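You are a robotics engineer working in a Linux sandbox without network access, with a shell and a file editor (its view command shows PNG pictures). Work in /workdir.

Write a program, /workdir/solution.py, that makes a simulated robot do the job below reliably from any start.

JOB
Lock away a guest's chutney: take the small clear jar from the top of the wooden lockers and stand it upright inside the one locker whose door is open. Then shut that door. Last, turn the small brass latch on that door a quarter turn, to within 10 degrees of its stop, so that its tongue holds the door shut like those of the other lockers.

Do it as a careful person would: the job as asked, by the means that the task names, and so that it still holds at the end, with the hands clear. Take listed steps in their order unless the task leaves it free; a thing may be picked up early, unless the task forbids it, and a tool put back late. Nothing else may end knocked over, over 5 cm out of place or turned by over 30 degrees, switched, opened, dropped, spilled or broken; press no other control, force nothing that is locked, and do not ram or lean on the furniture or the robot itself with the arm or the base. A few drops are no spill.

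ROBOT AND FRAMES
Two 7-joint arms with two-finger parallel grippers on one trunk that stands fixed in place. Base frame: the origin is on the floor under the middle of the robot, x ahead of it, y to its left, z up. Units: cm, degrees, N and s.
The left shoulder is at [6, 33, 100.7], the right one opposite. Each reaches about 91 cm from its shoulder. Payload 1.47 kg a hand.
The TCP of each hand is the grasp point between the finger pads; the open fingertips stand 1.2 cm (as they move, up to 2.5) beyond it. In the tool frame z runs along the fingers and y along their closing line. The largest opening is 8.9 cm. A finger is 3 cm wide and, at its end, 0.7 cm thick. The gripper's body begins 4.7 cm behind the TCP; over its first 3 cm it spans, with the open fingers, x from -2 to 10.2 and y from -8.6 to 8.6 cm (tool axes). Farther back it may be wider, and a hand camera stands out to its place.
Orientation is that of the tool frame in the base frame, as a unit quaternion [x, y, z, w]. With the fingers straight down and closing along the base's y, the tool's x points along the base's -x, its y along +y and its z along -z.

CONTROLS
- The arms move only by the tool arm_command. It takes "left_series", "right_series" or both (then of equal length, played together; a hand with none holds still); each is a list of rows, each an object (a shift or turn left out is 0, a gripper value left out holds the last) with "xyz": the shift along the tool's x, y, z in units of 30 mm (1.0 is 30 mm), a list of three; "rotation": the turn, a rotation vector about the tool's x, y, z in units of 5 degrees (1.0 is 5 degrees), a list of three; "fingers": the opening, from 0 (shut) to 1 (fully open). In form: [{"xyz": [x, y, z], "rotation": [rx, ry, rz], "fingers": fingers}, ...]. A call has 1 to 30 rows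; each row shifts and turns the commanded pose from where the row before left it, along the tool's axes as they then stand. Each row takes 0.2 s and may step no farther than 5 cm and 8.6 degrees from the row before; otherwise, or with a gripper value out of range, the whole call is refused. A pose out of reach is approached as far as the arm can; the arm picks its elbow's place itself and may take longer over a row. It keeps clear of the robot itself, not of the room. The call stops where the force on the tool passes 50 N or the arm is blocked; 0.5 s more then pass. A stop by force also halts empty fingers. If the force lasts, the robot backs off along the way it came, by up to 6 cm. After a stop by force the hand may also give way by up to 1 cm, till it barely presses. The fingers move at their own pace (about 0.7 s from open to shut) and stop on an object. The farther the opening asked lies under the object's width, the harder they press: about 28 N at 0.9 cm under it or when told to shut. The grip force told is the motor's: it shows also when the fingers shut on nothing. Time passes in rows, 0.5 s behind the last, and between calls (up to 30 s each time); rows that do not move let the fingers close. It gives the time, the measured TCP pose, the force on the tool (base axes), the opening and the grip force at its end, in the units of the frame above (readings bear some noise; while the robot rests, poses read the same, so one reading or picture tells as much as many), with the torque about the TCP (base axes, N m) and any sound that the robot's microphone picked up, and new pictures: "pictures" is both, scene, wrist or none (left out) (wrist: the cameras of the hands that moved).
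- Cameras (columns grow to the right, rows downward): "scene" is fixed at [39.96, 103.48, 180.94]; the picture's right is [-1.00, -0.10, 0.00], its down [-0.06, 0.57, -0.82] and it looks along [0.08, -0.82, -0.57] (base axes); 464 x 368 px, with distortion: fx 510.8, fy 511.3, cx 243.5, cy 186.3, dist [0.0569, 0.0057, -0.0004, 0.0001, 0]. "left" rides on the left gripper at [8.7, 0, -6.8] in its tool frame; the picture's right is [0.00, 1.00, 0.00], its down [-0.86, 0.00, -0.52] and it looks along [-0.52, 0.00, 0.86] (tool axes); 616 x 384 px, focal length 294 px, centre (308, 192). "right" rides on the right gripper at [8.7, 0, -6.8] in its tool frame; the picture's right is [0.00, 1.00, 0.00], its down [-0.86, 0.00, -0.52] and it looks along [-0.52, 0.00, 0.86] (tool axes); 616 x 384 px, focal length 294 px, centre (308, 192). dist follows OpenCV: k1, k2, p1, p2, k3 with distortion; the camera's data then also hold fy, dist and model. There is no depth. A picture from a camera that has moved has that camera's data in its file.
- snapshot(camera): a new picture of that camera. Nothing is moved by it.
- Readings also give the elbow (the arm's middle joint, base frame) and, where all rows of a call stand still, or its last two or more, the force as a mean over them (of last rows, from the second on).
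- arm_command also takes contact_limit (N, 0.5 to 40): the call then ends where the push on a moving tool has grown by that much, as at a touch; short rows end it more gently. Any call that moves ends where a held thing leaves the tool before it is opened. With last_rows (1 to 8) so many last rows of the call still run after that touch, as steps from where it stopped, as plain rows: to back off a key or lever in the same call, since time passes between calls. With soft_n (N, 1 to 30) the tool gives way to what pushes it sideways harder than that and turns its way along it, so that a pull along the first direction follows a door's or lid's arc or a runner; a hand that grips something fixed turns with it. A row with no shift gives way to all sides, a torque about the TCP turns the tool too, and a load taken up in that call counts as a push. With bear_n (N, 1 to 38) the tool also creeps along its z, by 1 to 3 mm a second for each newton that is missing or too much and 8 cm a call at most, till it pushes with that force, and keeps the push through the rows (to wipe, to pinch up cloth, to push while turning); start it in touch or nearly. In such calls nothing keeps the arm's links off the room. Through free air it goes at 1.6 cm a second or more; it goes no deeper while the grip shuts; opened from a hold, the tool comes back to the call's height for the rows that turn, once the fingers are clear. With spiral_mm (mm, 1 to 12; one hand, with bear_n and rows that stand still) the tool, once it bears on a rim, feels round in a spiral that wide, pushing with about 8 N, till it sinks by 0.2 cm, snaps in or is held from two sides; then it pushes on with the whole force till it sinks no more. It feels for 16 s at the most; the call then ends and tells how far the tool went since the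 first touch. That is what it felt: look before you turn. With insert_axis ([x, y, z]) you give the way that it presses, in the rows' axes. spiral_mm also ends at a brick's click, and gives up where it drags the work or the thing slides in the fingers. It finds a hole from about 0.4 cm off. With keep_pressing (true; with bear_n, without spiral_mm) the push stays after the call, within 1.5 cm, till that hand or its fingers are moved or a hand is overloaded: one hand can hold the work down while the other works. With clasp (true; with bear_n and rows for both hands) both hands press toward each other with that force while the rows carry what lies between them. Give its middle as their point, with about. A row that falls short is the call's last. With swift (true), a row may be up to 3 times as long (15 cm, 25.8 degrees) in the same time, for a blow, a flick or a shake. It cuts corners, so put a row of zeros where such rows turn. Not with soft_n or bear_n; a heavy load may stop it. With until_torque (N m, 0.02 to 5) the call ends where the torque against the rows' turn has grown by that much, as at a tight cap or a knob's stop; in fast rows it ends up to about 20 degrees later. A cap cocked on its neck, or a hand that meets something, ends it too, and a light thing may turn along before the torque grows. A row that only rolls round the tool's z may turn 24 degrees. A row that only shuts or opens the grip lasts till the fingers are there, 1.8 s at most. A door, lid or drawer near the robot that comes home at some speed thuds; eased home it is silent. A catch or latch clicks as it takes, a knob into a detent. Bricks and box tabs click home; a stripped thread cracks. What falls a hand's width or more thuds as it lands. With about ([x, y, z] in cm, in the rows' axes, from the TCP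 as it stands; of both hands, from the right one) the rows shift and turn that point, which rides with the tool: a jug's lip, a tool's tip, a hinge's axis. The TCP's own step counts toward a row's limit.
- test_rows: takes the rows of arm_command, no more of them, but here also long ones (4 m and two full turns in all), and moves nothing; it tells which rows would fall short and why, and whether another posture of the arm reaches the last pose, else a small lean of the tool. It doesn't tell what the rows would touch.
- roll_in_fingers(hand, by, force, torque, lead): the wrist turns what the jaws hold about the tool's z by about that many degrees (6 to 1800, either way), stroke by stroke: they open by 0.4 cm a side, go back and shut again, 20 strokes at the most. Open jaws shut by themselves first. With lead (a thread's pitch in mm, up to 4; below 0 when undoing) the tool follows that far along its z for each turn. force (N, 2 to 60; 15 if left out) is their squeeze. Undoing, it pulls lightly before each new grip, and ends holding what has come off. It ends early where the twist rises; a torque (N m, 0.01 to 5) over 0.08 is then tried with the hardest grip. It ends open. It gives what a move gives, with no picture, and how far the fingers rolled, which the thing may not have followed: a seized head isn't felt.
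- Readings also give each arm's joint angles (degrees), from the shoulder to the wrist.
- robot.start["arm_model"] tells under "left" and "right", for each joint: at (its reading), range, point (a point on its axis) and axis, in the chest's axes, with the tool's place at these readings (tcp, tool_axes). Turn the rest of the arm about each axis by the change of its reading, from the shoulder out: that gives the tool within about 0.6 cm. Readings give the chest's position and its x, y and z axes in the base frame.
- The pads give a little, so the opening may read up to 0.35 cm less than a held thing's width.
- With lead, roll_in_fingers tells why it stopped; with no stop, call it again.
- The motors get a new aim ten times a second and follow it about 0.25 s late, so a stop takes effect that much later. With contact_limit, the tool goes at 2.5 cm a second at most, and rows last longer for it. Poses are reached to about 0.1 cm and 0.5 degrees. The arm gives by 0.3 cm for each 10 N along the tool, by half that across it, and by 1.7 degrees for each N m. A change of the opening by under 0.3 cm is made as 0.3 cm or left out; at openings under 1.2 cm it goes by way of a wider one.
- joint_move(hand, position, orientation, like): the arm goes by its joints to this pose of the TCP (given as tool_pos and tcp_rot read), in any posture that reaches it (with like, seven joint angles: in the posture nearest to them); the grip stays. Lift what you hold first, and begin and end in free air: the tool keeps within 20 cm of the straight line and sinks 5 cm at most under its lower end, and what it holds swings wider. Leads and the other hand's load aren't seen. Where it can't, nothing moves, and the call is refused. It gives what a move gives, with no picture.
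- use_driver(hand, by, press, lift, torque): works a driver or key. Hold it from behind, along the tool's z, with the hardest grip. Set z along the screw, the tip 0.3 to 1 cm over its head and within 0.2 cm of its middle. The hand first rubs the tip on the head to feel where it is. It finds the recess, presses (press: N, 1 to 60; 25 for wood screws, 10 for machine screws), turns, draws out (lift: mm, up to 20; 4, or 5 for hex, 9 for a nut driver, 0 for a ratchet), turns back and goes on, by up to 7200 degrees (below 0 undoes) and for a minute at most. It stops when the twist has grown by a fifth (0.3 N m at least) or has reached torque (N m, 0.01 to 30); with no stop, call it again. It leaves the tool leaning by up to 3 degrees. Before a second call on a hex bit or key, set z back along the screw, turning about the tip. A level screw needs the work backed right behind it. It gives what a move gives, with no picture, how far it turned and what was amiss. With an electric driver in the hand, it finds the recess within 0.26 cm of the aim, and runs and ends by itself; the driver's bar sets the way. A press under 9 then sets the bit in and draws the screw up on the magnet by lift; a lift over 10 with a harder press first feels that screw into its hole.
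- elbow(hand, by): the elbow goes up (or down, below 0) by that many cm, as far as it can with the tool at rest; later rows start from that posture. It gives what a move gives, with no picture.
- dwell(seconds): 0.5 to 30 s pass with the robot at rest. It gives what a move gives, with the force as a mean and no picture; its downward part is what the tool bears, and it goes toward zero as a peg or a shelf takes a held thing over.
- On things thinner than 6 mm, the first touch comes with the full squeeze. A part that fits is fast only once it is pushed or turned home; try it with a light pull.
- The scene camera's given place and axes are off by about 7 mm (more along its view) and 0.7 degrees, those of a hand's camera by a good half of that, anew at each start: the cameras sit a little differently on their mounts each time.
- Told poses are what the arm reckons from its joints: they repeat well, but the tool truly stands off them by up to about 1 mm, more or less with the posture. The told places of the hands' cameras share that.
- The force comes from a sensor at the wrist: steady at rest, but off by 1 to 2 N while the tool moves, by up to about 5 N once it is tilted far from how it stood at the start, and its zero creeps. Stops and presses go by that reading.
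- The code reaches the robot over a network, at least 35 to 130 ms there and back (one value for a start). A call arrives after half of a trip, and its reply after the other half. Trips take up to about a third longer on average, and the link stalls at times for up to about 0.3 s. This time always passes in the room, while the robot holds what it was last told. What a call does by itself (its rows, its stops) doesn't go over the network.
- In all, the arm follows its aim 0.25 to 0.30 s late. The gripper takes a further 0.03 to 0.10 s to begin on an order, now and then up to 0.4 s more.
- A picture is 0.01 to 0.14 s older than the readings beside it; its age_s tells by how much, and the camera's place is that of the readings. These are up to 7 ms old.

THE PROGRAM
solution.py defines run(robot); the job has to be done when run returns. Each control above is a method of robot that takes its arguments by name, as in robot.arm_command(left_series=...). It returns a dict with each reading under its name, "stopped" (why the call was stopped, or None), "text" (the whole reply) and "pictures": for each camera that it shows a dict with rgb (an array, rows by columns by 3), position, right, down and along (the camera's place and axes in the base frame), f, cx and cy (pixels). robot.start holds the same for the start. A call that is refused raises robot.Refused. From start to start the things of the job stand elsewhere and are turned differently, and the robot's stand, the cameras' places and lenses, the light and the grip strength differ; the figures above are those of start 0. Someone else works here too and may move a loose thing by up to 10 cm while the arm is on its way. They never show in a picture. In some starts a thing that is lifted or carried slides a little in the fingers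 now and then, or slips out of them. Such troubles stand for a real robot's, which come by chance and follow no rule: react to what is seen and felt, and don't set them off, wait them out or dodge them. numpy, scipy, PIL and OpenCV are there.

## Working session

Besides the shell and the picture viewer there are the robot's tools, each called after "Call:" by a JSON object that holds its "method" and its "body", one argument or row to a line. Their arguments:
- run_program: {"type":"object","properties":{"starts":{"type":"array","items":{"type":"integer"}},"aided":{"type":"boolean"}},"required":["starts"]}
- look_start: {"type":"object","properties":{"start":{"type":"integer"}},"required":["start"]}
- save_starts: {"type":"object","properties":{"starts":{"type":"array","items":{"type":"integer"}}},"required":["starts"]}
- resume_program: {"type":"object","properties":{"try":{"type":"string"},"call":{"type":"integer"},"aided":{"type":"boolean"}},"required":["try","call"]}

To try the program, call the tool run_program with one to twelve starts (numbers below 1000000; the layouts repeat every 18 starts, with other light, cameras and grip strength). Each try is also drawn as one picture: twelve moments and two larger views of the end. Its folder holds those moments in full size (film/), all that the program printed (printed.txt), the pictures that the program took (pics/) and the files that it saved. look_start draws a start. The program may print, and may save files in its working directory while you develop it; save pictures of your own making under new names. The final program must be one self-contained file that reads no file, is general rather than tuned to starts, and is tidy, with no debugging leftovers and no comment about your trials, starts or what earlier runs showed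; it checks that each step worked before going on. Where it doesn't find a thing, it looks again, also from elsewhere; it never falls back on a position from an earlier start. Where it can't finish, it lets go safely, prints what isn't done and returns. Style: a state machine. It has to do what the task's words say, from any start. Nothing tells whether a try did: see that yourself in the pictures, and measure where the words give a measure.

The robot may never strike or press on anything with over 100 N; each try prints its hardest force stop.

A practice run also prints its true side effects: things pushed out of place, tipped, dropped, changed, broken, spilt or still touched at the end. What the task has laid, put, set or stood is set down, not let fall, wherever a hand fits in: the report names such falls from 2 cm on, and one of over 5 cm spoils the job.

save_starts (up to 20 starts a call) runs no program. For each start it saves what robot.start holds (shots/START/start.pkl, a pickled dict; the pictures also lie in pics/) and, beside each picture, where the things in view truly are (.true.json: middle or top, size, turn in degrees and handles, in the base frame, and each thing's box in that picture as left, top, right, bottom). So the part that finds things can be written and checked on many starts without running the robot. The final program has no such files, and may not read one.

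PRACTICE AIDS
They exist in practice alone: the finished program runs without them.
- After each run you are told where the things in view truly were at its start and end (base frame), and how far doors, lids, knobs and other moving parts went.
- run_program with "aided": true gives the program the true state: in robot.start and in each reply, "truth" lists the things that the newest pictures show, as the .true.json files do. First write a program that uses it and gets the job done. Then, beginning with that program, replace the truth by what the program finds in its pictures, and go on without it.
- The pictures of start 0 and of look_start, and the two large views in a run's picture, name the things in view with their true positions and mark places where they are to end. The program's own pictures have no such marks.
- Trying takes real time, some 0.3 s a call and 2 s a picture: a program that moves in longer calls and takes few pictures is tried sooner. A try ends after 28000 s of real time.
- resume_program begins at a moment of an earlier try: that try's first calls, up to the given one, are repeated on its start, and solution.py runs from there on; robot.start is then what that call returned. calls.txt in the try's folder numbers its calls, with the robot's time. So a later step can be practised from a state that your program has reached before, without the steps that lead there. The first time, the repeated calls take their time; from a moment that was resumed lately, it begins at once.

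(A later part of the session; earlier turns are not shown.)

```bash
cd /workdir; ls; wc -l src/*.py; cat dev/build.sh dev/logged.py; cat src/f_job.py
```

```text
dev
pics
runs
shots
solution.py
src
src_v1
start0
  225 src/a_geometry.py
  194 src/b_planning.py
  225 src/c_paths.py
  243 src/d_vision.py
  126 src/d_wthings.py
   89 src/e_body.py
  343 src/f_job.py
 1445 total
#!/bin/bash
cd /workdir; python3 - "$@" <<'P'
import glob,sys
s='\n\n\n'.join(open(f).read().strip('\n') for f in sorted(glob.glob('src/[a-z]_*.py')))+'\n'
for extra in sys.argv[1:]: s+=open(extra).read()
open('solution.py','w').write(s); compile(s,'s','exec'); print(len(s.splitlines()),'lines')
P


import pickle, time as _time
_dbg=open('dbg.txt','w')
def DBG(*a): print(*a,file=_dbg,flush=True)
_print=print
def print(*a,**k):
    _print(*a,**k)
    if not k: _print(*a,file=_dbg,flush=True)
class Logged:
    def __init__(s,robot): s._r=robot; s.start=robot.start; s.Refused=robot.Refused; s.log=[('start',{},robot.start)]
    def __getattr__(s,name):
        def f(**k):
            try: r=getattr(s._r,name)(**k)
            except s.Refused as e: DBG('   REFUSED',name,str(e)[:100]); raise
            s.log.append((name,k,r))
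            for key in r:
                if 'sound' in key or 'heard' in key: DBG('   SOUND',key,r[key])
            if r.get('stopped'): DBG('   STOPPED',len(s.log)-1,name,r['stopped'][:110],r['time'])
            return r
        return f
def run(robot):
    np.set_printoptions(precision=2,suppress=True,linewidth=200)
    rb=Logged(robot); j=Job(rb)
    for st in State:
        n=st.name.lower()
        if hasattr(j,n):
            def w(f=getattr(j,n),n=n): DBG('==',n,'call',len(rb.log),'t',j.body.reading['time']); return f()
            setattr(j,n,w)
    try: j.run()
    finally: pickle.dump(rb.log,open('log.pkl','wb'))
class State(Enum):
    SURVEY = "find the lockers and their open door"
    SEEK = "find the jar"
    FETCH = "take the jar"
    CARRY = "carry the jar"
    SET_DOWN = "set the jar down"
    SHUT = "shut the door"
    LATCH = "turn the latch"
    CLEAR = "take the hands away"
    DONE = "stop"


class Job:
    """The state machine. Each state does one step, checks it, and names the next; a setback leads to an earlier one."""

    AFTER_SETBACK = {State.SURVEY: State.SURVEY, State.SEEK: State.SEEK, State.FETCH: State.SEEK, State.CARRY: State.SEEK,
                     State.SET_DOWN: State.SEEK, State.SHUT: State.SHUT, State.LATCH: State.SHUT, State.CLEAR: State.CLEAR}
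    PATIENCE = 7

    def __init__(self, robot):
        self.body, self.rng = Body(robot), np.random.default_rng(0)
        self.views = [self.body.view(camera, robot.start["pictures"][camera]) for camera in CAMERAS]
        self.lockers = self.jar = self.tin = None
        self.hand, self.space, self.choices = HANDS[0], None, None      # of the plan under way
        self.grip, self.legs = BY_WALL, []      # how the jar is held, and the legs still to go with it
        self.trail, self.sag = [], 0.0          # the poses that it has come through, and how far it has slid down
        self.to_do = ["the jar is not in the locker", "the door is not shut", "the latch is not turned"]

    def run(self):
        state, setbacks = State.SURVEY, Counter()
        while state is not State.DONE:
            try:
                state = getattr(self, state.name.lower())()
            except (Setback, self.body.robot.Refused) as setback:
                print(f"Setback in trying to {state.value}: {setback}.")
                setbacks[state] += 1
                if not self.let_go() or setbacks[State.CLEAR] > 1:
                    state = State.DONE
                else:
                    state = self.AFTER_SETBACK[state] if setbacks[state] < self.PATIENCE else State.CLEAR
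        print("Not done: " + "; ".join(self.to_do) + "." if self.to_do else "Done: the jar is locked away.")

    # The states.

    def survey(self):
        views, self.views = self.views or self.glance_around(), []
        self.body.mounts.update({camera: np.zeros(6) for camera in CAMERAS})
        lockers = fit_lockers(guess_lockers(views, self.rng), views, (24, 14, 8, 5, 3))
        whole, door = agreement(lockers, views)
        if whole < 0.4 or door < 0.35:
            raise Setback(f"only {whole:.0%} of their outline and {door:.0%} of the door's match the pictures")
        self.lockers, self.views = lockers, views
        print(f"Lockers at ({lockers.x:.1f}, {lockers.y:.1f}), turned {lockers.yaw:.1f}; door {lockers.bay + 1} is open by {lockers.swing:.0f}.")
        return State.SEEK

    def seek(self):
        inside = (12, self.lockers.middle, SHELF_Z + 6)
        looks = [((14, -20, 109), 0), ((14, -30, 109), -35), ((14, -20, 109), 35), ((8, -62, 109), 0), (inside, 20), (inside, 0)]
        if self.jar is not None and self.jar[2] == SHELF_Z:
            looks.reverse()
        views, self.views = self.views or self.look(), []
        seen = self.note_things(views)
        settled = seen and self.tin is not None
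        for target, heading in looks:
            if not settled and self.take_up(look_task(target, heading), WIDEST):
                settled = seen = self.note_things(self.look()) or seen
        if not seen:
            print("The jar is seen upright neither on the lockers nor in the open one.")
            return State.CLEAR
        print(f"Jar upright at {self.jar[:2].round(1)} {'on the lockers' if self.jar[2] == TOP_Z else 'in the locker'}.")
        if self.jar[2] == TOP_Z or self.jar[0] < 8:
            return State.FETCH
        self.to_do = self.to_do[-2:]
        return State.SHUT

    def fetch(self):
        ways = [(stow_task, BY_WALL), (stow_task, BY_WALL_NARROWLY), (shift_task, BY_LID), (shift_task, BY_WALL_NARROWLY)]
        if self.jar[2] == SHELF_Z:
            ways = [(deepen_task, BY_WALL_NARROWLY), (deepen_task, BY_LID)]
        for need, (task, self.grip) in product((1.2, 0.5), ways):
            if self.take_up(task(self.grip, self.jar, self.things()), self.grip.opening, need):
                break
        else:
            raise Setback("no clear way to it was found")
        for step in range(APPROACH_STEPS + 1):
            was = self.jar
            if not self.note_things([self.body.view(self.hand)] if step else self.look()):
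                raise Setback("it isn't seen where it was")
            if np.linalg.norm(self.jar - was) > (0.8 if step else 2.5):
                raise Setback(f"it is {np.linalg.norm(self.jar - was):.1f} cm from where it was")
            space = replace(self.space, things=self.things())
            _, approach, lift, *rest = task(self.grip, self.jar, self.things()).legs(space, self.choices)
            if step < APPROACH_STEPS:
                self.check([replace(approach, poses=approach.poses[:, step:]), lift, *rest])
                self.go(approach.poses[0, step])
        self.body.grip(self.hand, 0)
        if abs(self.body.opening(self.hand) - self.grip.width) > 0.9:
            raise Setback(f"the fingers shut to {self.body.opening(self.hand):.1f} cm")
        self.legs = [replace(lift, space=rest[0].space), *rest]
        self.trail, self.sag = [lift.poses[0, -1]], 0.0
        return State.CARRY

    def carry(self):
        while self.legs[0].space.jar is not None:
            poses = self.legs.pop(0).poses[0]
            self.go(raised(poses, np.where(poses[:, 2] > TOP_Z, self.sag, max(0.0, self.sag - 1))), step=4.5)
            self.trail.extend(poses)
            foot, _ = self.see_hold()
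            if self.sag > 1.5 and level_under(foot) == TOP_Z:
                raise Setback(f"it has slid down {self.sag:.1f} cm in the fingers")
        return State.SET_DOWN

    def set_down(self):
        self.lower()
        for leg in self.legs[1:]:
            self.go(raised(leg.poses[0], self.sag))
            self.views.append(self.body.view(self.hand))
        return State.SEEK

    def shut(self):
        if not any(self.take_up(shut_task(), 0.0, need) for need in (1.2, 0.5)):
            raise Setback("no clear way behind it was found")
        _, behind, arc, leave = shut_legs(self.space, self.choices)
        home = push_poses(self.lockers, np.zeros(1), self.choices, gap=-1.0)[0, 0]
        try:
            self.go(np.vstack([behind.poses[0], arc.poses[0, arc.swings > 4]]), step=1.0)
            touched = self.touch(home, 6.0)
        finally:
            self.note_door()
        short = home[0] - 1.0 - self.where()[0]
        if not touched or short > 0.8:
            raise Setback(f"it stopped {short:.1f} cm short of its frame" if touched else "it wasn't felt to meet its frame")
        self.lockers = replace(self.lockers, swing=0.0)
        self.go(leave.poses[0])
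        self.to_do = self.to_do[-1:]
        return State.LATCH

    def latch(self):
        pivot = np.array([self.lockers.hinge[1] + LATCH_Y, LATCH_Z])
        if not any(self.take_up(latch_task(pivot), LATCH_OPENING, need) for need in (1.2, 0.5)):
            raise Setback("no clear way to it was found")
        pivot, turned = self.see_latch(pivot)
        self.go(along(self.latch_pose(pivot, turned), -3.0), step=1.0)
        pivot, turned = self.see_latch(pivot)
        if self.touch(self.latch_pose(pivot, turned), 6.0):
            raise Setback("the fingers met something on their way to its wing")
        at_rest = self.body.feel(self.hand)
        self.body.grip(self.hand, 0)
        if not 0.3 < self.body.opening(self.hand) < 1.1:
            raise Setback(f"the fingers shut to {self.body.opening(self.hand):.1f} cm")
        self.twist(pivot, turned, at_rest)
        self.body.grip(self.hand, LATCH_OPENING)
        self.go(along(self.where(), -self.choices[0, 2]), step=1.0)
        _, turned = self.see_latch(pivot)
        if turned < 84:
            raise Setback(f"it is turned by {turned} degrees only")
        self.to_do = []
        return State.CLEAR

    def clear(self):
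        if self.space is not None:
            self.back_off()
            self.park(self.hand)
        return State.DONE

    # Looking.

    def look(self):
        return [self.body.view(camera) for camera in ("scene", self.hand)]

    def glance_around(self):
        """New pictures from all cameras, those of the hands from a little elsewhere."""
        for hand, side in zip(HANDS, (1, -1)):
            position, axes = self.body.pose(hand)
            inward = unit((self.body.arms[hand].point[0] - position) * [1, 1, 0])
            self.body.slide(hand, position + 3 * inward + 3 * UP, turn_z(15 * side) @ axes, contact_limit=6.0)
        return [self.body.view(camera) for camera in CAMERAS]

    def note_things(self, views):
        """Note where the jar and the tin stand. Gives whether the jar was seen."""
        jar, tin = find_jar(self.lockers, views), find_tin(self.lockers, views)
        self.jar, self.tin = self.jar if jar is None else jar, self.tin if tin is None else tin
        return jar is not None

    def note_door(self):
        """The door has swung at least as far as the fingertips have pushed it."""
        x, y, _ = along(self.where(), 2.4)[:3] - self.lockers.hinge
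        self.lockers = replace(self.lockers, swing=np.clip(np.degrees(np.arctan2(-x, -y)), 0, self.lockers.swing))

    def things(self, with_jar=False):
        known = [(self.tin, TIN_RADIUS, TIN_HEIGHT), (self.jar if with_jar else None, JAR_RADIUS, JAR_HEIGHT)]
        return tuple((*place, radius + 0.3, height) for place, radius, height in known if place is not None)

    def see_hold(self):
        """Where the foot of the jar in the hand is, and whether its lid was seen. Notes how far it has slid down."""
        if not self.body.holds(self.hand, 4.0):
            raise Setback("it is no longer in the hand")
        gripped = raised(along(self.where(), GRIP_DEPTH), -self.grip.height(self.choices[0, 1]))[:3]
        view = self.body.view(self.hand)
        sights = [fit_lid(view, self.lockers.to_base(gripped - UP * drop), 3.0) for drop in (self.sag, 2.0, 4.0, 6.0)]
        foot, fit = max(sights, key=lambda sight: sight[1])
        DBG("   hold", self.where()[:3], self.lockers.from_base(foot) - gripped, round(float(fit), 2), self.body.opening(self.hand))
        if fit < 0.5:
            return gripped - UP * self.sag, False
        self.sag = max(0.0, gripped[2] - foot[2])
        return self.lockers.from_base(foot), True

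    def see_latch(self, pivot):
        sight = find_latch(self.lockers, self.body.view(self.hand), pivot)
        if sight is None:
            raise Setback("it isn't seen on the door")
        return sight

    # Handling.

    def where(self):
        return self.lockers.hand_pose(*self.body.pose(self.hand))

    def go(self, poses, step=2.0):
        self.body.move(self.hand, *self.lockers.tool_pose(poses), step)

    def touch(self, pose, force):
        """Creep toward a pose. Gives whether the hand met something."""
        return bool(self.body.slide(self.hand, *self.lockers.tool_pose(pose), step=0.25, contact_limit=force))

    def lower(self):
        """Lower the held jar till it stands, and open the hand."""
        touched = False
        for _ in range(4):
            foot, seen = self.see_hold()
            level = level_under(foot)
            if level is None:
                break
            self.jar = np.array([*foot[:2], level])
            if touched and (foot[2] < level + 0.6 or not seen):
                self.body.grip(self.hand, self.grip.opening)
                self.trail = []
                return
            touched = self.touch(raised(self.where(), min(level - foot[2], 0) - 1.2), 3.0)
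        raise Setback("it doesn't come to stand")

    def latch_pose(self, pivot, turned):
        tilt, flipped, _ = self.choices.T
        return latch_poses(pivot, [turned], tilt, flipped)[0, 0]

    def twist(self, pivot, turned, at_rest):
        """Turn the gripped latch in strides till it resists, giving way to the side forces that tell where its pivot is."""
        resisted = 0
        while turned < 100 and resisted < (3 if turned < 88 else 1):
            pivot = pivot + ARM_GIVE * ((self.body.feel(self.hand) - at_rest) @ turn_z(self.lockers.yaw))[1:]
            stride = 14 if turned < 75 and not resisted else 5
            turned += stride
            pose = self.lockers.tool_pose(self.latch_pose(pivot, turned))
            resisted = resisted + 1 if self.body.slide(self.hand, *pose, step=stride / 12, until_torque=0.2) else 0

    def let_go(self):
        """After a setback: put down what the hand holds, open it and draw it back. Gives whether that worked."""
        if self.space is None:
            return True
        try:
            if self.trail and self.body.holds(self.hand, 4.0):
                while self.trail and level_under(self.see_hold()[0]) is None:
                    self.go(raised(np.array(self.trail[:-4:-1]), self.sag))
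                    del self.trail[-3:]
                self.lower()
        except (Setback, self.body.robot.Refused) as setback:
            print(f"Setback in putting the jar back: {setback}.")
            if self.body.holds(self.hand, 4.0):
                return False
        try:
            self.trail, self.views = [], []
            if self.body.opening(self.hand) > 0.3:
                self.body.grip(self.hand, self.body.opening(self.hand) + 2.0)
            self.note_things(self.look())
            self.back_off(least=5.0)
        except (Setback, self.body.robot.Refused) as setback:
            print(f"Setback in drawing back: {setback}.")
            return False
        return True

    # Getting about.

    def check(self, legs):
        gap, cost = rehearse(self.body.arms[self.hand], self.body.joints(self.hand)[None], legs)
        if np.isinf(cost[0]) or gap[0] < 0.2:
            raise Setback("the way on isn't clear")

    def surroundings(self, hand):
        """The space for free moves of one arm, with the other as it stands."""
        return Space(self.lockers, self.things(with_jar=True), self.body.shape(other(hand)), self.body.opening(hand), wary=True)

    def back_off(self, least=0.0):
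        """Draw the hand back by that much at least, and on to where it has room."""
        arm, q, space = self.body.arms[self.hand], self.body.joints(self.hand), self.surroundings(self.hand)
        if least or space.clearance(arm, q[None])[0] < 1.0:
            self.go(way_out(arm, q, space, self.where(), least, self.rng), step=1.0)

    def travel(self, hand, goal):
        """Bring an arm to a posture, by a new route if it strays from one. Gives whether it got there."""
        for _ in range(3):
            way = route(self.body.arms[hand], self.surroundings(hand), self.body.joints(hand), goal, self.rng)
            if way is None:
                return False
            if self.body.travel(hand, way):
                return True
            DBG("   strayed")
        return False

    def park(self, hand):
        rest = rest_posture(self.body.arms[hand], self.lockers, self.body.joints(hand))
        if np.abs(rest - self.body.joints(hand)).max() > 8 and not self.travel(hand, rest):
            raise Setback(f"no way to park the {hand} arm was found")

    def take_up(self, task, opening, need=1.2):
        """Plan a task for either arm, park the other, and go to its first pose. Gives whether that could be done."""
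        self.back_off()
        plans = []
        for hand, arm in self.body.arms.items():
            idle = other(hand)
            rest = rest_posture(self.body.arms[idle], self.lockers, self.body.joints(idle))
            space = Space(self.lockers, self.things(), self.body.shape(idle, rest))
            plans += [(plan, space) for plan in search(arm, self.body.joints(hand), space, task, self.rng, need)[:9:4]]
        for plan, space in sorted(plans, key=lambda pair: pair[0].cost):
            DBG("   plan", plan.arm.hand, plan.choices, plan.q, round(plan.cost, 1), round(plan.clearance, 1))
            self.park(other(plan.arm.hand))
            self.hand, self.space, self.choices = plan.arm.hand, space, plan.choices[None]
            self.set_fingers(min(opening, self.body.opening(self.hand)))
            if self.travel(self.hand, plan.q):
                self.set_fingers(opening)
                self.check(task.legs(space, self.choices))
                return True
        return False

    def set_fingers(self, opening):
        """Bring the empty fingers to an opening."""
        if abs(self.body.opening(self.hand) - opening) > 0.3:
            self.body.grip(self.hand, opening)
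        if abs(self.body.opening(self.hand) - opening) > 0.8:
            raise Setback("something is in the fingers' way")


def run(robot):
    Job(robot).run()
```

```bash
cd /workdir; cat src/a_geometry.py src/b_planning.py src/c_paths.py
```

```text
"""Lock away the chutney: jar into the open locker, door shut, latch turned.

Units are cm, degrees, N and s. The lockers' frame has its origin on the floor under the hinge of
the leftmost doors, X into the lockers, Y to the left as one faces them, and Z up. A hand pose in
that frame is [x, y, z, heading, pitch, roll]: pitch tips the fingers down, and at no roll the
hand's camera is on top.
"""
from collections import Counter
from dataclasses import dataclass, replace
from enum import Enum
from itertools import product

import cv2
import numpy as np
from scipy.optimize import least_squares
from scipy.spatial.transform import Rotation

HANDS = ("left", "right")
CAMERAS = ("scene", *HANDS)
WIDEST = 8.9
ARM_GIVE = 0.01     # cm for each N across the tool, reckoned low
UP = np.array([0.0, 0.0, 1.0])

# The furniture, in the lockers' frame. Boxes are (x0, x1, y0, y1, z0, z1).
TOP_Z, SHELF_Z, WALL_X, BAY, ROW = 105.6, 73.6, 27.2, 30.0, 32.0
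CARCASS = (2.1, 26.3, -90.6, 0.9, 8.0, TOP_Z)
PLINTH = (5.3, 26.3, -90.1, -0.3, 0.0, 8.0)
KEY_CHEST = (13.4, 27.2, -84.4, -43.2, 110.0, 147.4)
DOOR = (0.2, 1.85, -29.55, -0.1, 73.1, 104.6)
LABEL = (0.1, 0.2, -19.2, -10.5, 100.7, 103.8)
LATCH_Y, LATCH_Z = -26.8, 92.6
WING = (-2.15, -0.1, -0.33, 0.33, -1.5, 1.5)
ROSE_RADIUS = 1.12
JAR_RADIUS, JAR_HEIGHT = 3.1, 9.8
LID_RADIUS, LID_HEIGHT = 2.61, 1.9
TIN_RADIUS, TIN_HEIGHT = 3.6, 11.0
# The rest of the room, drawn large: the low furniture beside the lockers, all behind the robot, and the notice.
ROOM = ((-60, WALL_X, -300, -95, 0, 100), (-300, -72, -300, 300, 0, 90), (-300, -118, -300, 300, 0, 300),
        (24.5, WALL_X, -36, -1, 140, 200))

# The robot's table, mast and head, in the base frame.
TRUNK = ((-15, 18, -46, 46, 0, 74), (-13, -7, -3, 3, 74, 146), (-13, 7, -9, 9, 144, 162))

# The left arm, held straight up, as rods (link, end, end); an end is (x, y, z, radius) from the shoulder.
ARM_RODS = (
    (0, (0, 0, -22, 5.0), (0, 0, 0, 5.0)), (0, (0, -4, 0, 5.0), (0, -7, 0, 5.0)),
    (1, (0, -8, 0, 5.2), (0, -8, 12, 5.2)), (1, (0, -3, 12, 5.0), (0, 0, 17, 4.8)),
    (2, (0, 0, 20, 4.7), (5.2, -1.5, 29.3, 4.9)), (2, (5.2, 2, 29.3, 4.8), (5.2, 5, 29.3, 4.8)),
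    (3, (5.2, 7.5, 29.3, 4.8), (-2.5, 7, 39.5, 4.7)), (3, (-2.5, 3, 39.5, 4.7), (-2.5, 0, 39.5, 4.7)),
    (3, (-2.5, 0, 43, 4.5), (-2.5, 0, 47, 4.4)),
    (4, (-2.5, 2, 50, 4.3), (-2.5, 6, 56, 4.1)), (4, (-2.5, 6, 60, 4.2), (-2.5, 6, 63.5, 4.4)),
    (5, (-2.5, 2, 63.5, 4.4), (-2.5, -1.5, 63.5, 4.4)), (5, (-6.5, 0, 63, 4.4), (-10.4, 0, 62.5, 4.6)),
    (5, (-10.1, 0, 66.5, 4.2), (-6.5, 0, 66.5, 4.0)),
)
# The gripper's body as balls (x, y, z, radius) in the tool frame.
CAMERA, CAMERA_DIP = (8.7, 0.0, -6.8), 31.0
FINGER = (-1.47, 1.46, 4.44, 5.22, -4.0, 1.1)
PALM = (
    (0, -3.2, -6.8, 2.7), (0, 0, -6.8, 2.6), (0, 3.2, -6.8, 2.7), (0, -2.2, -10, 3.4), (0, 2.2, -10, 3.4),
    (0, -1.5, -13, 4.0), (0, 1.5, -13, 4.0), (0, 0, -17, 4.2), (0, -4.2, -16.7, 1.4), (0, 4.2, -16.7, 1.4),
    (9.3, 0, -8.1, 2.2), (6, 0, -10.3, 1.4), (-3.8, 0, -10, 2.5),
)

# How far a hand's camera, and the scene's, may sit off its told place: shifts and turns in its own axes.
MOUNT_PLAY = (0.25, 0.25, 0.5, 0.25, 0.25, 0.25), (0.4, 0.4, 0.8, 0.4, 0.4, 0.4)


class Setback(Exception):
    """A step didn't work out; the message says what was seen."""


def other(hand):
    return HANDS[hand == HANDS[0]]


def unit(v):
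    v = np.asarray(v, float)
    return v / np.linalg.norm(v, axis=-1, keepdims=True)


def turn_z(degrees):
    """Rotation matrices about z, for an angle or an array of them."""
    a = np.radians(degrees)
    c, s, o = np.cos(a), np.sin(a), np.zeros_like(a)
    return np.stack([c, -s, o, s, c, o, o, o, o + 1], -1).reshape(np.shape(a) + (3, 3))


def hand_axes(heading, pitch, roll):
    """The tool's axes, as columns, for arrays of angles."""
    p = np.radians(pitch)
    c, s, o = np.cos(p), np.sin(p), np.zeros_like(p)
    tipped = np.stack([s, o, c, o, o - 1, o, c, o, -s], -1).reshape(np.shape(p) + (3, 3))
    return turn_z(heading) @ tipped @ turn_z(roll)


def hand_angles(axes):
    """Heading, pitch and roll for the tool's axes."""
    heading, pitch = np.degrees(np.arctan2(axes[..., 1, 2], axes[..., 0, 2])), np.degrees(np.arcsin(-axes[..., 2, 2].clip(-1, 1)))
    rolled = np.swapaxes(hand_axes(heading, pitch, 0 * pitch), -1, -2) @ axes
    return columns(heading, pitch, np.degrees(np.arctan2(rolled[..., 1, 0], rolled[..., 0, 0])))


def columns(*values):
    """Numbers and equally long arrays side by side."""
    return np.stack(np.broadcast_arrays(*values), -1).astype(float)


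def finger_balls(opening):
    """Both fingers at this opening as balls in the tool frame: first the knuckles, then the pads."""
    y = opening / 2
    lead = 2.45 - 1.25 * (opening / 8.9) ** 3
    half = [(0, y * 0.75 + 4.2, -3.9 - 0.3 * opening, 1.3), (0, y + 2.2, lead - 5.7, 1.4),
            (0, y + 0.6, lead - 3.4, 1.6), (0, y + 0.4, lead - 1.1, 1.2)]
    return np.array([(x, side * y, z, r) for x, y, z, r in half for side in (-1, 1)])


@dataclass(frozen=True)
class Lockers:
    """Where the lockers stand, which bay of the top row is open, and how far its door has swung."""
    x: float
    y: float
    yaw: float
    bay: int = 0
    swing: float = 0.0

    @property
    def hinge(self):
        return np.array([0.0, -BAY * self.bay, 0.0])

    @property
    def middle(self):
        """The Y of the open locker's middle."""
        return self.hinge[1] - 14.8

    def to_base(self, points):
        return np.asarray(points) @ turn_z(self.yaw).T + [self.x, self.y, 0.0]

    def from_base(self, points):
        return (np.asarray(points) - [self.x, self.y, 0.0]) @ turn_z(self.yaw)

    def on_door(self, points):
        """Points given from the hinge of a shut door, in the lockers' frame as the open door stands."""
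        return np.asarray(points) @ turn_z(-self.swing).T + self.hinge

    def tool_pose(self, poses):
        """The TCP and the tool's axes in the base frame, for hand poses in the lockers' frame."""
        poses = np.asarray(poses, float)
        return self.to_base(poses[..., :3]), hand_axes(poses[..., 3] + self.yaw, poses[..., 4], poses[..., 5])

    def hand_pose(self, position, axes):
        return np.r_[self.from_base(position), hand_angles(turn_z(-self.yaw) @ axes)]


def level_under(foot):
    """The height of the top or the shelf on which a jar with its foot there would come to stand; or None."""
    x, y, z = foot
    if x > CARCASS[0] + 2.5 and CARCASS[2] + 3 < y < CARCASS[3] - 3:
        return next((level for level in (TOP_Z, SHELF_Z) if z > level - 2), None)
    return None


class Arm:
    """Kinematics of one arm, for many postures at once."""

    def __init__(self, start, hand):
        model = start["arm_model"][hand]
        chest, origin = np.array(start["chest axes"], float).T, np.array(start["chest position"], float)
        self.hand = hand
        self.home, self.range = np.array(model["at"], float), np.array(model["range"], float)
        self.point = np.array(model["point"]) @ chest.T + origin
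        self.axis = unit(model["axis"]) @ chest.T
        self.tcp = chest @ model["tcp"] + origin
        self.tool_axes = Rotation.from_matrix(chest @ np.array(model["tool_axes"]).T).as_matrix()
        self.skew = np.cross(np.eye(3), self.axis[:, None])
        rot, shift = (a[0] for a in self.links(np.zeros((1, 7))))
        mirror = np.array([1, 1 if hand == "left" else -1, 1])
        links, balls = [], []
        for link, a, b in ARM_RODS:
            a, b = np.array(a, float), np.array(b, float)
            for ball in np.linspace(a, b, 1 + int(np.ceil(np.linalg.norm(b[:3] - a[:3]) / 4.5))):
                links.append(link)
                balls.append([*rot[link].T @ (self.point[0] + mirror * ball[:3] - shift[link]), ball[3]])
        self.ball_link, self.link_balls = np.array(links), np.array(balls)

    def links(self, q):
        """Each link's rotation and shift from where it stood at the start."""
        angle = np.radians(q - self.home)[..., None, None]
        own = np.eye(3) + np.sin(angle) * self.skew + (1 - np.cos(angle)) * (self.skew @ self.skew)
        offset = self.point - np.einsum("njab,jb->nja", own, self.point)
        rot, shift = [own[:, 0]], [offset[:, 0]]
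        for j in range(1, 7):
            shift.append(shift[-1] + np.einsum("nab,nb->na", rot[-1], offset[:, j]))
            rot.append(rot[-1] @ own[:, j])
        return np.stack(rot, 1), np.stack(shift, 1)

    def tool(self, q):
        rot, shift = self.links(q)
        return rot[:, 6] @ self.tcp + shift[:, 6], rot[:, 6] @ self.tool_axes

    def balls(self, q, in_hand):
        """Centres and radii of the balls that cover the arm, followed by those given in the tool frame."""
        rot, shift = self.links(q)
        parts = [self.link_balls[self.ball_link == j, :3] for j in range(6)]
        parts.append(in_hand[:, :3] @ self.tool_axes.T + self.tcp)
        centres = [part @ rot[:, j].transpose(0, 2, 1) + shift[:, j, None] for j, part in enumerate(parts)]
        return np.concatenate(centres, 1), np.r_[self.link_balls[:, 3], in_hand[:, 3]]

    def reach(self, q, position, axes, rounds):
        """Move postures to tool poses by least joint motion, as the robot does; also gives what is missed."""
        for left in range(rounds, -1, -1):
            rot, shift = self.links(q)
            tcp = rot[:, 6] @ self.tcp + shift[:, 6]
            twist = Rotation.from_matrix(axes @ (rot[:, 6] @ self.tool_axes).transpose(0, 2, 1)).as_rotvec()
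            error = np.hstack([position - tcp, 30 * twist])
            if not left:
                return q, np.linalg.norm(error, axis=1)
            axis = np.einsum("njab,jb->nja", rot, self.axis)
            lever = tcp[:, None] - np.einsum("njab,jb->nja", rot, self.point) - shift
            jac = np.concatenate([np.cross(axis, lever), 30 * axis], 2)
            pull = np.linalg.solve(jac.transpose(0, 2, 1) @ jac + 0.5 * np.eye(6), error[..., None])
            step = np.degrees(jac @ pull)[..., 0]
            step *= np.minimum(1, 30 / (np.abs(step).max(1, keepdims=True) + 1e-9))
            q = np.clip(q + step, *self.range.T)


def box_distance(points, boxes):
    """Distance from each point to the nearest of some boxes that lie along the axes."""
    x, y, z = (np.ascontiguousarray(points[..., i], np.float32) for i in range(3))
    nearest = np.full(x.shape, np.inf, np.float32)
    for x0, x1, y0, y1, z0, z1 in np.asarray(boxes, np.float32):
        gaps = (np.maximum(np.maximum(low - v, v - high), 0) for v, low, high in ((x, x0, x1), (y, y0, y1), (z, z0, z1)))
        np.minimum(nearest, sum(gap * gap for gap in gaps), out=nearest)
    return np.sqrt(nearest)


def ball_gap(centres, radii, others, other_radii):
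    """The least gap between two sets of balls, for each posture."""
    a, b = centres.astype(np.float32), others.astype(np.float32)
    square = (a * a).sum(-1)[..., None] + (b * b).sum(-1)[..., None, :] - 2 * a @ np.swapaxes(b, -1, -2)
    reach = (radii[:, None] + other_radii).astype(np.float32)
    return (np.sqrt(np.maximum(square, 0)) - reach).min((-1, -2))


@dataclass(frozen=True)
class Space:
    """What a moving arm has to keep clear of, and the shape of its hand."""
    lockers: Lockers
    things: tuple = ()          # (x, y, foot z, radius, height) in the lockers' frame
    other_arm: tuple = None     # centres and radii of its balls
    opening: float = 8.9
    jar: object = None          # for each candidate, how far below the pads the foot of a held jar hangs
    touching: bool = False      # the finger pads are meant to touch something
    wary: bool = False          # loose things may stand anywhere on top of the lockers

    def solids(self):
        y = self.lockers.hinge[1]
        front, back, right, left, _, _ = CARCASS
        boxes = [(0, back, right, left, 0, SHELF_Z), (front, WALL_X, right, left, TOP_Z - 1.8, TOP_Z),
                 (0, back, right, y - 28.8, 0, TOP_Z), (front, back, y - 0.9, left, 0, TOP_Z),
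                 (back, WALL_X, right, left, 0, TOP_Z), (WALL_X, 200, -300, 300, 0, 300),
                 (KEY_CHEST[0] - 1.7, *KEY_CHEST[1:]), (KEY_CHEST[0] - 4.3, back, -77, -51, 112, 143), *ROOM]
        if self.wary:
            boxes.append((front, back, right, left, TOP_Z, TOP_Z + TIN_HEIGHT))
        if self.lockers.bay:
            boxes.append((0, back, y + 0.4, left, 0, TOP_Z))
        for bay in range(3):
            knobs = LATCH_Y - BAY * bay
            boxes.append((-2.6, 0, knobs - 2, knobs + 2, 0, 65 if bay == self.lockers.bay else 95))
        return boxes

    def clearance(self, arm, q, swing=None, candidates=0):
        """The least gap to the room and to the rest of the robot, for each posture."""
        fingers = finger_balls(self.opening)[:4 if self.touching else 8]
        load = [] if self.jar is None else [(0, 0, GRIP_DEPTH, JAR_RADIUS + 0.3)] * 3
        centres, radii = arm.balls(q, np.array([*PALM, *fingers, *load]))
        if load:
            centres[:, -3:, 2] += [2.6, 4.9, 7.2] - self.jar[candidates, None]
        link = np.r_[arm.ball_link, np.full(len(radii) - len(arm.ball_link), 6)]
        moving, size = centres[:, link > 0], radii[link > 0]
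        local = self.lockers.from_base(moving)
        swing = np.broadcast_to(self.lockers.swing if swing is None else swing, len(q))
        on_door = (local - self.lockers.hinge) @ turn_z(-swing)
        fittings = (-2.6, 3.4, LATCH_Y - 1.5, LATCH_Y + 1.5, 81, 94.5)
        gap = np.minimum(box_distance(local, self.solids()), box_distance(on_door, [DOOR, fittings]))
        gap = np.minimum(gap, box_distance(moving, TRUNK) - 1.5)
        for x, y, foot, radius, height in self.things:
            aside = np.maximum(np.hypot(local[..., 0] - x, local[..., 1] - y) - radius, 0)
            gap = np.minimum(gap, np.hypot(aside, np.maximum(np.abs(local[..., 2] - foot - height / 2) - height / 2, 0)))
        gap = (gap - size).min(1)
        for near, far in ((link <= 1, link >= 4), (link == 2, link >= 5), (link == 3, link == 6)):
            gap = np.minimum(gap, ball_gap(centres[:, near], radii[near], centres[:, far], radii[far]) - 1)
        if self.other_arm is not None:
            gap = np.minimum(gap, ball_gap(moving, size, *self.other_arm) - 2)
        return gap


@dataclass
class Leg:
    """A stretch of hand poses for many candidates, [candidate, step, 6], and the space it runs through."""
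    poses: np.ndarray
    space: Space
    swings: np.ndarray = None   # the door's angle at each step, where the hand moves it
    slack: float = 0.0          # clearance that this leg may do without


@dataclass
class Plan:
    """An arm, the posture to begin in, and the choices that shape its path."""
    arm: Arm
    q: np.ndarray
    choices: np.ndarray
    cost: float
    clearance: float


def line(a, b, steps):
    """Evenly spaced poses after a, up to b."""
    a, b = np.broadcast_arrays(a, b)
    return a[..., None, :] + np.linspace(0, 1, steps + 1)[1:, None] * (b - a)[..., None, :]
< truncated lines 320-354 >
..._now + rng.normal(0, 15, seeds[::5].shape)
        else:
            parents = rng.integers(min(len(cost), 25), size=count // 3)
            fresh = np.clip(choices[parents] + rng.normal(0, spread, (len(parents), len(low))) * (high - low), low, high)
            seeds = q[parents] + rng.normal(0, 120 * spread, (len(parents), 7))
        first = task.legs(space, fresh)[0]
        seeds, missed = arm.reach(seeds, *first.space.lockers.tool_pose(first.poses[:, 0]), rounds=22)
        fresh, seeds = fresh[missed < 0.1], seeds[missed < 0.1]
        if not len(fresh):
            continue
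        gaps, costs = rehearse(arm, seeds, task.legs(space, fresh))
        costs = costs + task.liking(fresh) + np.abs(seeds - q_now).sum(1) / 200 + 10 * np.maximum(0, need - gaps)
        choices, q, cost, least = (np.concatenate(pair) for pair in ((choices, fresh), (q, seeds), (cost, costs), (least, gaps)))
        order = np.argsort(cost)[:min(40, np.isfinite(cost).sum())]
        choices, q, cost, least = choices[order], q[order], cost[order], least[order]
    return [Plan(arm, *row) for row in zip(q, choices, cost, least) if row[3] >= need]


def route(arm, space, start, goal, rng, margin=4.0, allowed=None):
    """Postures between which the joints can move evenly from start to goal, or None (two trees that meet)."""
    ends = np.array([start, goal])
    end_gaps = space.clearance(arm, ends)

    def free(a, b):
        """The share of the way from a to b that is clear; the margin shrinks toward a tight start or goal."""
        q = line(a, b, 1 + int(np.linalg.norm(b - a) / 3.0))
        need = np.minimum(margin, (end_gaps - 0.3 + np.linalg.norm(q[:, None] - ends, axis=2) / 15).min(1))
        good = space.clearance(arm, q) >= need
        if allowed is not None:
            good &= allowed(q)
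        return 1.0 if good.all() else np.argmin(good) / len(q)

    def grow(tree, target, reach):
        near = int(np.argmin(np.linalg.norm(np.array([node for node, _ in tree]) - target, axis=1)))
        a = tree[near][0]
        b = a + (target - a) * min(1, reach / (np.linalg.norm(target - a) + 1e-9))
        share = free(a, b)
        if share > 0:
            tree.append((a + share * (b - a), near))
        return share

    def branch(tree):
        nodes, k = [], len(tree) - 1
        while k is not None:
            node, k = tree[k]
            nodes.append(node)
        return nodes

    if free(start, goal) == 1:
        return [start, goal]
    trees = [(start, None)], [(goal, None)]
    for attempt in range(1500):
        one, other = trees[attempt % 2], trees[1 - attempt % 2]
        target = start + rng.uniform() * (goal - start) + rng.normal(0, 25 + attempt / 15, 7)
        target = np.clip(target, arm.range[:, 0] + 6, arm.range[:, 1] - 6)
        if grow(one, target, 60) > 0 and grow(other, one[-1][0], 1000) == 1:
            path = branch(trees[0])[::-1] + branch(trees[1])[1:]
            path = [path[0], *(q for a, b in zip(path, path[1:]) for q in line(a, b, 1 + int(np.linalg.norm(b - a) / 25)))]
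            short = [0]
            while short[-1] < len(path) - 1:
                k = short[-1]
                short.append(next((j for j in range(len(path) - 1, k + 1, -1) if free(path[k], path[j]) == 1), k + 1))
            return [path[k] for k in short]
    return None


STANDOFF, APPROACH_STEPS, CARRY, GRIP_DEPTH, LATCH_OPENING = 13.0, 5, 3.0, 0.7, 3.0


@dataclass(frozen=True)
class Grip:
    """A way to take the jar: the pads' height above its foot at low and steep pitch, its width there, the opening."""
    heights: tuple
    width: float
    opening: float

    def height(self, pitch):
        return np.interp(pitch, [26, 40], self.heights)

    def pose(self, foot, heading, pitch, roll=0.0):
        """The hand's pose when it holds a jar whose foot is at that place."""
        x, y, z = np.moveaxis(np.asarray(foot, float), -1, 0)
        return along(columns(x, y, z + self.height(pitch), heading, pitch, roll), -GRIP_DEPTH)


BY_WALL, BY_WALL_NARROWLY, BY_LID = Grip((3.8, 5.7), 6.2, 8.9), Grip((3.8, 5.7), 6.2, 7.7), Grip((9.0, 9.3), 5.4, 7.2)


def along(poses, distance):
    """Hand poses moved along their fingers."""
    moved = np.array(poses, float)
    moved[..., :3] += hand_axes(*np.moveaxis(moved[..., 3:], -1, 0))[..., 2] * np.asarray(distance, float)[..., None]
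    return moved


def raised(poses, height):
    return poses + columns(0, 0, height, 0, 0, 0)


def carrying(space, grip, pitch):
    """The space for a hand that holds the jar."""
    return replace(space, opening=grip.width, jar=grip.height(pitch))


def look_legs(space, target, choices):
    """A pose from which the hand's camera looks at the target."""
    heading, dip, distance = choices.T
    camera = along(columns(*target, heading, dip, 0), -distance)[:, :3]
    pitch = dip - CAMERA_DIP
    return [Leg(columns(*(camera - hand_axes(heading, pitch, 0 * pitch) @ CAMERA).T, heading, pitch, 0)[:, None],
                replace(space, wary=True), slack=-2.0)]


def fetch_legs(space, grip, jar, heading, pitch, roll=0.0):
    """Stop above and before the jar, close in along the fingers, and lift it."""
    hold = grip.pose(jar, heading, pitch, roll)
    ready = along(hold, -STANDOFF)
    lookout = raised(ready, np.maximum(0, jar[2] + 17.5 - ready[:, 2]))
    space = replace(space, opening=grip.opening)
    return [Leg(lookout[:, None], replace(space, wary=True), slack=-1.0),
            Leg(np.concatenate([line(lookout, along(hold, -9), 2), line(along(hold, -9), hold, APPROACH_STEPS - 2)], 1), space, slack=0.6),
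            Leg(raised(hold, CARRY)[:, None], replace(space, opening=grip.width), slack=0.6)]


def release_legs(space, grip, down):
    """Touch down, and draw the open hand off the jar."""
    return [Leg(down[:, None], replace(space, opening=grip.width), slack=0.8),
            Leg(line(down, raised(along(down, -8), 1), 2), replace(space, opening=grip.opening), slack=0.8)]


def shift_legs(space, grip, jar, choices):
    """Fetch the jar and set it down on another spot at the same level."""
    heading, pitch, flipped, spot_x, spot_y, rise = choices.T
    roll = 180 * np.round(flipped)
    legs = fetch_legs(space, grip, jar, heading, pitch, roll)
    lifted = legs[-1].poses[:, -1]
    down = grip.pose(columns(spot_x, spot_y, jar[2]), heading, pitch, roll)
    away, over = raised(lifted, rise) - [1.5, 0, 0, 0, 0, 0], raised(down, CARRY + rise)
    held = carrying(space, grip, pitch)
    return [*legs, Leg(line(lifted, away, 3), held, slack=1.4), Leg(line(away, over, 6), held, slack=0.6),
            Leg(line(over, raised(down, CARRY), 3), held, slack=0.6), *release_legs(space, grip, down)]


def stow_legs(space, grip, jar, choices):
    """Fetch the jar, draw it out over the front, lower it, set it down in the locker, and bring the hand out."""
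    heading, pitch, heading_in, depth, side, rise, drift, shortcut = choices.T
    legs = fetch_legs(space, grip, jar, heading, pitch)
    lifted = legs[-1].poses[:, -1]
    middle = space.lockers.middle + side
    front = columns(-6.5, middle - 0.5 * np.tan(np.radians(heading_in)) * (depth + 6.5), SHELF_Z + CARRY + 2)
    down, before = grip.pose(columns(depth, middle, SHELF_Z), heading_in, pitch), grip.pose(front, heading_in, pitch)
    facing = np.radians(heading)
    free = lifted + columns(-3 * np.cos(facing), -3 * np.sin(facing), rise, 0, 0, 0)
    run = np.maximum(free[:, 0] - before[:, 0], 0)
    out = free + columns(-run, run * drift, 0, (heading_in - heading) / 2, 0, 0)
    above = raised(before, TOP_Z - SHELF_Z - CARRY - 4)
    above += shortcut[:, None] * ((out + before) / 2 - above)
    held = carrying(space, grip, pitch)
    legs += [Leg(line(lifted, free, 3), held, slack=1.4), Leg(line(free, out, 6), held),
             Leg(np.concatenate([line(out, above, 6), line(above, before, 6)], 1), held),
             Leg(line(before, raised(down, CARRY), 5), held), *release_legs(space, grip, down)]
    return [*legs, Leg(line(legs[-1].poses[:, -1], raised(before, 2), 3), legs[-1].space)]


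def push_poses(lockers, swings, choices, gap=0.0):
    """Poses in which the shut fingertips stand that far off the door's outer face, as it swings."""
    radius, slant_open, slant_shut, pitch_open, pitch_shut, roll = (c[:, None] for c in choices.T)
    share = np.clip(swings / max(lockers.swing, 30.0), 0, 1)
    slant, pitch = slant_shut + share * (slant_open - slant_shut), pitch_shut + share * (pitch_open - pitch_shut)
    axes = hand_axes(slant, pitch, roll + 0 * pitch)
    corners = np.array([(x, y, 2.4) for x in (-0.9, 0.9) for y in (-0.6, 0.6)])
    lead = (axes[..., 0, :] @ corners.T).max(-1)
    tcp = columns(-lead - gap, -radius - 2.4 * axes[..., 1, 2], DOOR[5] - 2.8 - 2.4 * axes[..., 2, 2])
    tcp = np.einsum("kab,nkb->nka", turn_z(-swings), tcp) + lockers.hinge
    return np.concatenate([tcp, columns(slant - swings, pitch, roll)], -1)


def shut_legs(space, choices):
    """Come in behind the door, sweep it shut, and draw back."""
    lockers = space.lockers
    fist = replace(space, opening=0.0)
    swings = np.linspace(lockers.swing, 0, 15)
    arc = push_poses(lockers, swings, choices)
    behind = push_poses(lockers, swings[:1], choices, gap=4.0)[:, 0]
    off = push_poses(lockers, swings[-1:], choices, gap=4.0)[:, 0]
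    ready = along(behind, -5)
    return [Leg(ready[:, None], fist, slack=-1.5), Leg(line(ready, behind, 2), fist),
            Leg(arc, replace(fist, touching=True), swings),
            Leg(np.stack([off, along(off, -5)], 1), fist, np.zeros(2))]


def latch_poses(latch, turns, tilt, flipped, gap=0.0):
    """Poses of a hand that holds the latch's wing as it is turned, the fingertips that far short of their place.

    The hand may be tilted in the plane of the wing, so the pads stay flat on it.
    """
    upright = hand_axes(0 * tilt, tilt, 180.0 * np.round(flipped))
    axes = Rotation.from_euler("x", -np.asarray(turns, float), degrees=True).as_matrix() @ upright[:, None]
    lean = np.radians(np.abs(tilt))[:, None]
    tips = columns(-0.5 - 0.6 * np.sin(lean) - gap, latch[0], latch[1])
    tcp = tips - 2.45 * axes[..., 2] + (0.6 * axes[..., 2] * [0, 1, 1]) / np.cos(lean)[..., None]
    return np.concatenate([tcp, hand_angles(axes)], -1)


def latch_legs(space, latch, choices):
    """Close in on the latch, turn it with some travel to spare, and draw back."""
    tilt, flipped, standoff = choices.T
    arc = latch_poses(latch, np.linspace(0, 102, 11), tilt, flipped)
    ready = along(arc[:, 0], -standoff)
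    narrow = replace(space, opening=LATCH_OPENING)
    busy = replace(narrow, touching=True)
    return [Leg(ready[:, None], narrow), Leg(line(ready, arc[:, 0], 2), busy, slack=1.0),
            Leg(arc[:, 1:], busy, slack=1.0), Leg(line(arc[:, -2], along(arc[:, -2], -standoff), 2), busy, slack=1.0)]


@dataclass(frozen=True)
class Task:
    """A family of paths: legs(space, choices), the range of each choice, and a cost for choices less liked."""
    legs: object
    bounds: tuple
    liking: object


def look_task(target, heading):
    return Task(lambda space, c: look_legs(space, target, c), ((-70, 70), (25, 80), (30, 55)),
                lambda c: ((c[:, 0] - heading) / 12) ** 2 + ((c[:, 1] - 50) / 15) ** 2 + ((c[:, 2] - 45) / 8) ** 2)


def stow_task(grip, jar, _):
    """A shallow hand grips lowest, and a low, short way leaves the jar least far to fall."""
    return Task(lambda space, c: stow_legs(space, grip, jar, c),
                ((-75, 75), (18, 48), (-35, 35), (10, 15.5), (-4, 4), (0, 12), (-1, 1), (0, 1)),
                lambda c: ((c[:, 1] - 25) / 9) ** 2 + ((c[:, 3] - 14) / 5) ** 2 + (c[:, 4] / 6) ** 2 + c[:, 5] / 2 - c[:, 7])


def shift_task(grip, jar, things):
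    """Out of a tight corner to a spot near the front, where the open hand has room."""
    def liking(c):
        obstacles = [(KEY_CHEST[0] + 2, KEY_CHEST[3] - 4), *(thing[:2] for thing in things)]
        room = np.min([np.hypot(c[:, 3] - 4 - x, c[:, 4] - y) for x, y in obstacles], 0)
        return np.maximum(0, 16 - room) ** 2 / 2 + c[:, 5] / 2 + 2 * np.round(c[:, 2])

    steepest = 90 if grip is BY_LID else 62
    return Task(lambda space, c: shift_legs(space, grip, jar, c), ((-90, 90), (20, steepest), (0, 1), (8.5, 13), (-38, -6), (0, 12)), liking)


def deepen_task(grip, jar, _):
    """From the locker's threshold farther in."""
    return Task(lambda space, c: shift_legs(space, grip, jar, c), ((-35, 35), (18, 48), (0, 0), (10, 14), (jar[1] - 3, jar[1] + 3), (0, 0)),
                lambda c: ((c[:, 1] - 25) / 9) ** 2 + ((c[:, 3] - 14) / 5) ** 2)


def shut_task():
    return Task(shut_legs, ((16, 26), (-60, 60), (-45, 45), (10, 80), (10, 65), (-180, 180)),
                lambda c: ((c[:, 0] - 23) / 6) ** 2 + (c[:, 2] / 45) ** 2 + ((c[:, 4] - 30) / 40) ** 2)


def latch_task(pivot):
    return Task(lambda space, c: latch_legs(space, pivot, c), ((-30, 30), (0, 1), (3.5, 7)),
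                lambda c: np.abs(c[:, 0]) / 2 + np.round(c[:, 1]) + (7 - c[:, 2]) / 2)


def way_out(arm, q, space, pose, least, rng, count=400):
    """Two poses that take a hand out of a tight place: back along its fingers, then aside."""
    back = along(np.tile(pose, (count, 1)), -rng.uniform(0, 10, count))
    aside = back + rng.uniform([-12, -6, -2, 0, 0, 0], [2, 6, 13, 0, 0, 0], (count, 6)) * rng.uniform(0.2, 1.3, (count, 1))
    known = replace(space, wary=False)
    slack = max(0.0, 0.5 - known.clearance(arm, q[None])[0])
    legs = [Leg(line(pose, back, 3), known, slack=slack), Leg(line(back, aside, 5), known, slack=slack),
            Leg(aside[:, None], space)]
    gaps, cost = rehearse(arm, np.tile(q, (count, 1)), legs)
    drawn = np.linalg.norm(back - pose, axis=1)
    cost += 100 * np.maximum(0, 0.3 - gaps) + 5 * np.maximum(0, least - drawn) + np.linalg.norm(aside - pose, axis=1) / 5
    if np.isinf(cost.min()):
        raise Setback("the hand finds no way out")
    return np.array([back[np.argmin(cost)], aside[np.argmin(cost)]])


def rest_posture(arm, lockers, q_now):
    """A folded posture near the present one that leaves the room before the open locker to the other arm."""
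    shapes = [(-20, 0, 60, 0, 120), (-12, 0, 35, 0, 130), (-35, 0, 80, 0, 130)]
    q = np.array([(turn, *shape, np.clip(q_now[6], -150, 150)) for turn in range(-160, 161, 10) for shape in shapes], float)
    centres, radii = arm.balls(q, np.vstack([PALM, finger_balls(8.9)]))
    beyond_elbow = np.r_[arm.ball_link, np.full(len(radii) - len(arm.ball_link), 6)] > 2
    y = lockers.hinge[1]
    work = box_distance(lockers.from_base(centres[:, beyond_elbow]), [(-40, 25, y - 45, y + 20, 70, 145)]).min(1)
    inward = (centres[:, beyond_elbow, 1] * np.sign(arm.point[0, 1])).min(1)
    worth = np.minimum(work, 15) + np.minimum(inward, 22) / 2 + 4 * np.minimum(Space(lockers).clearance(arm, q), 9)
    return q[np.argmax(worth - np.abs(q - q_now).sum(1) / 60)]
```

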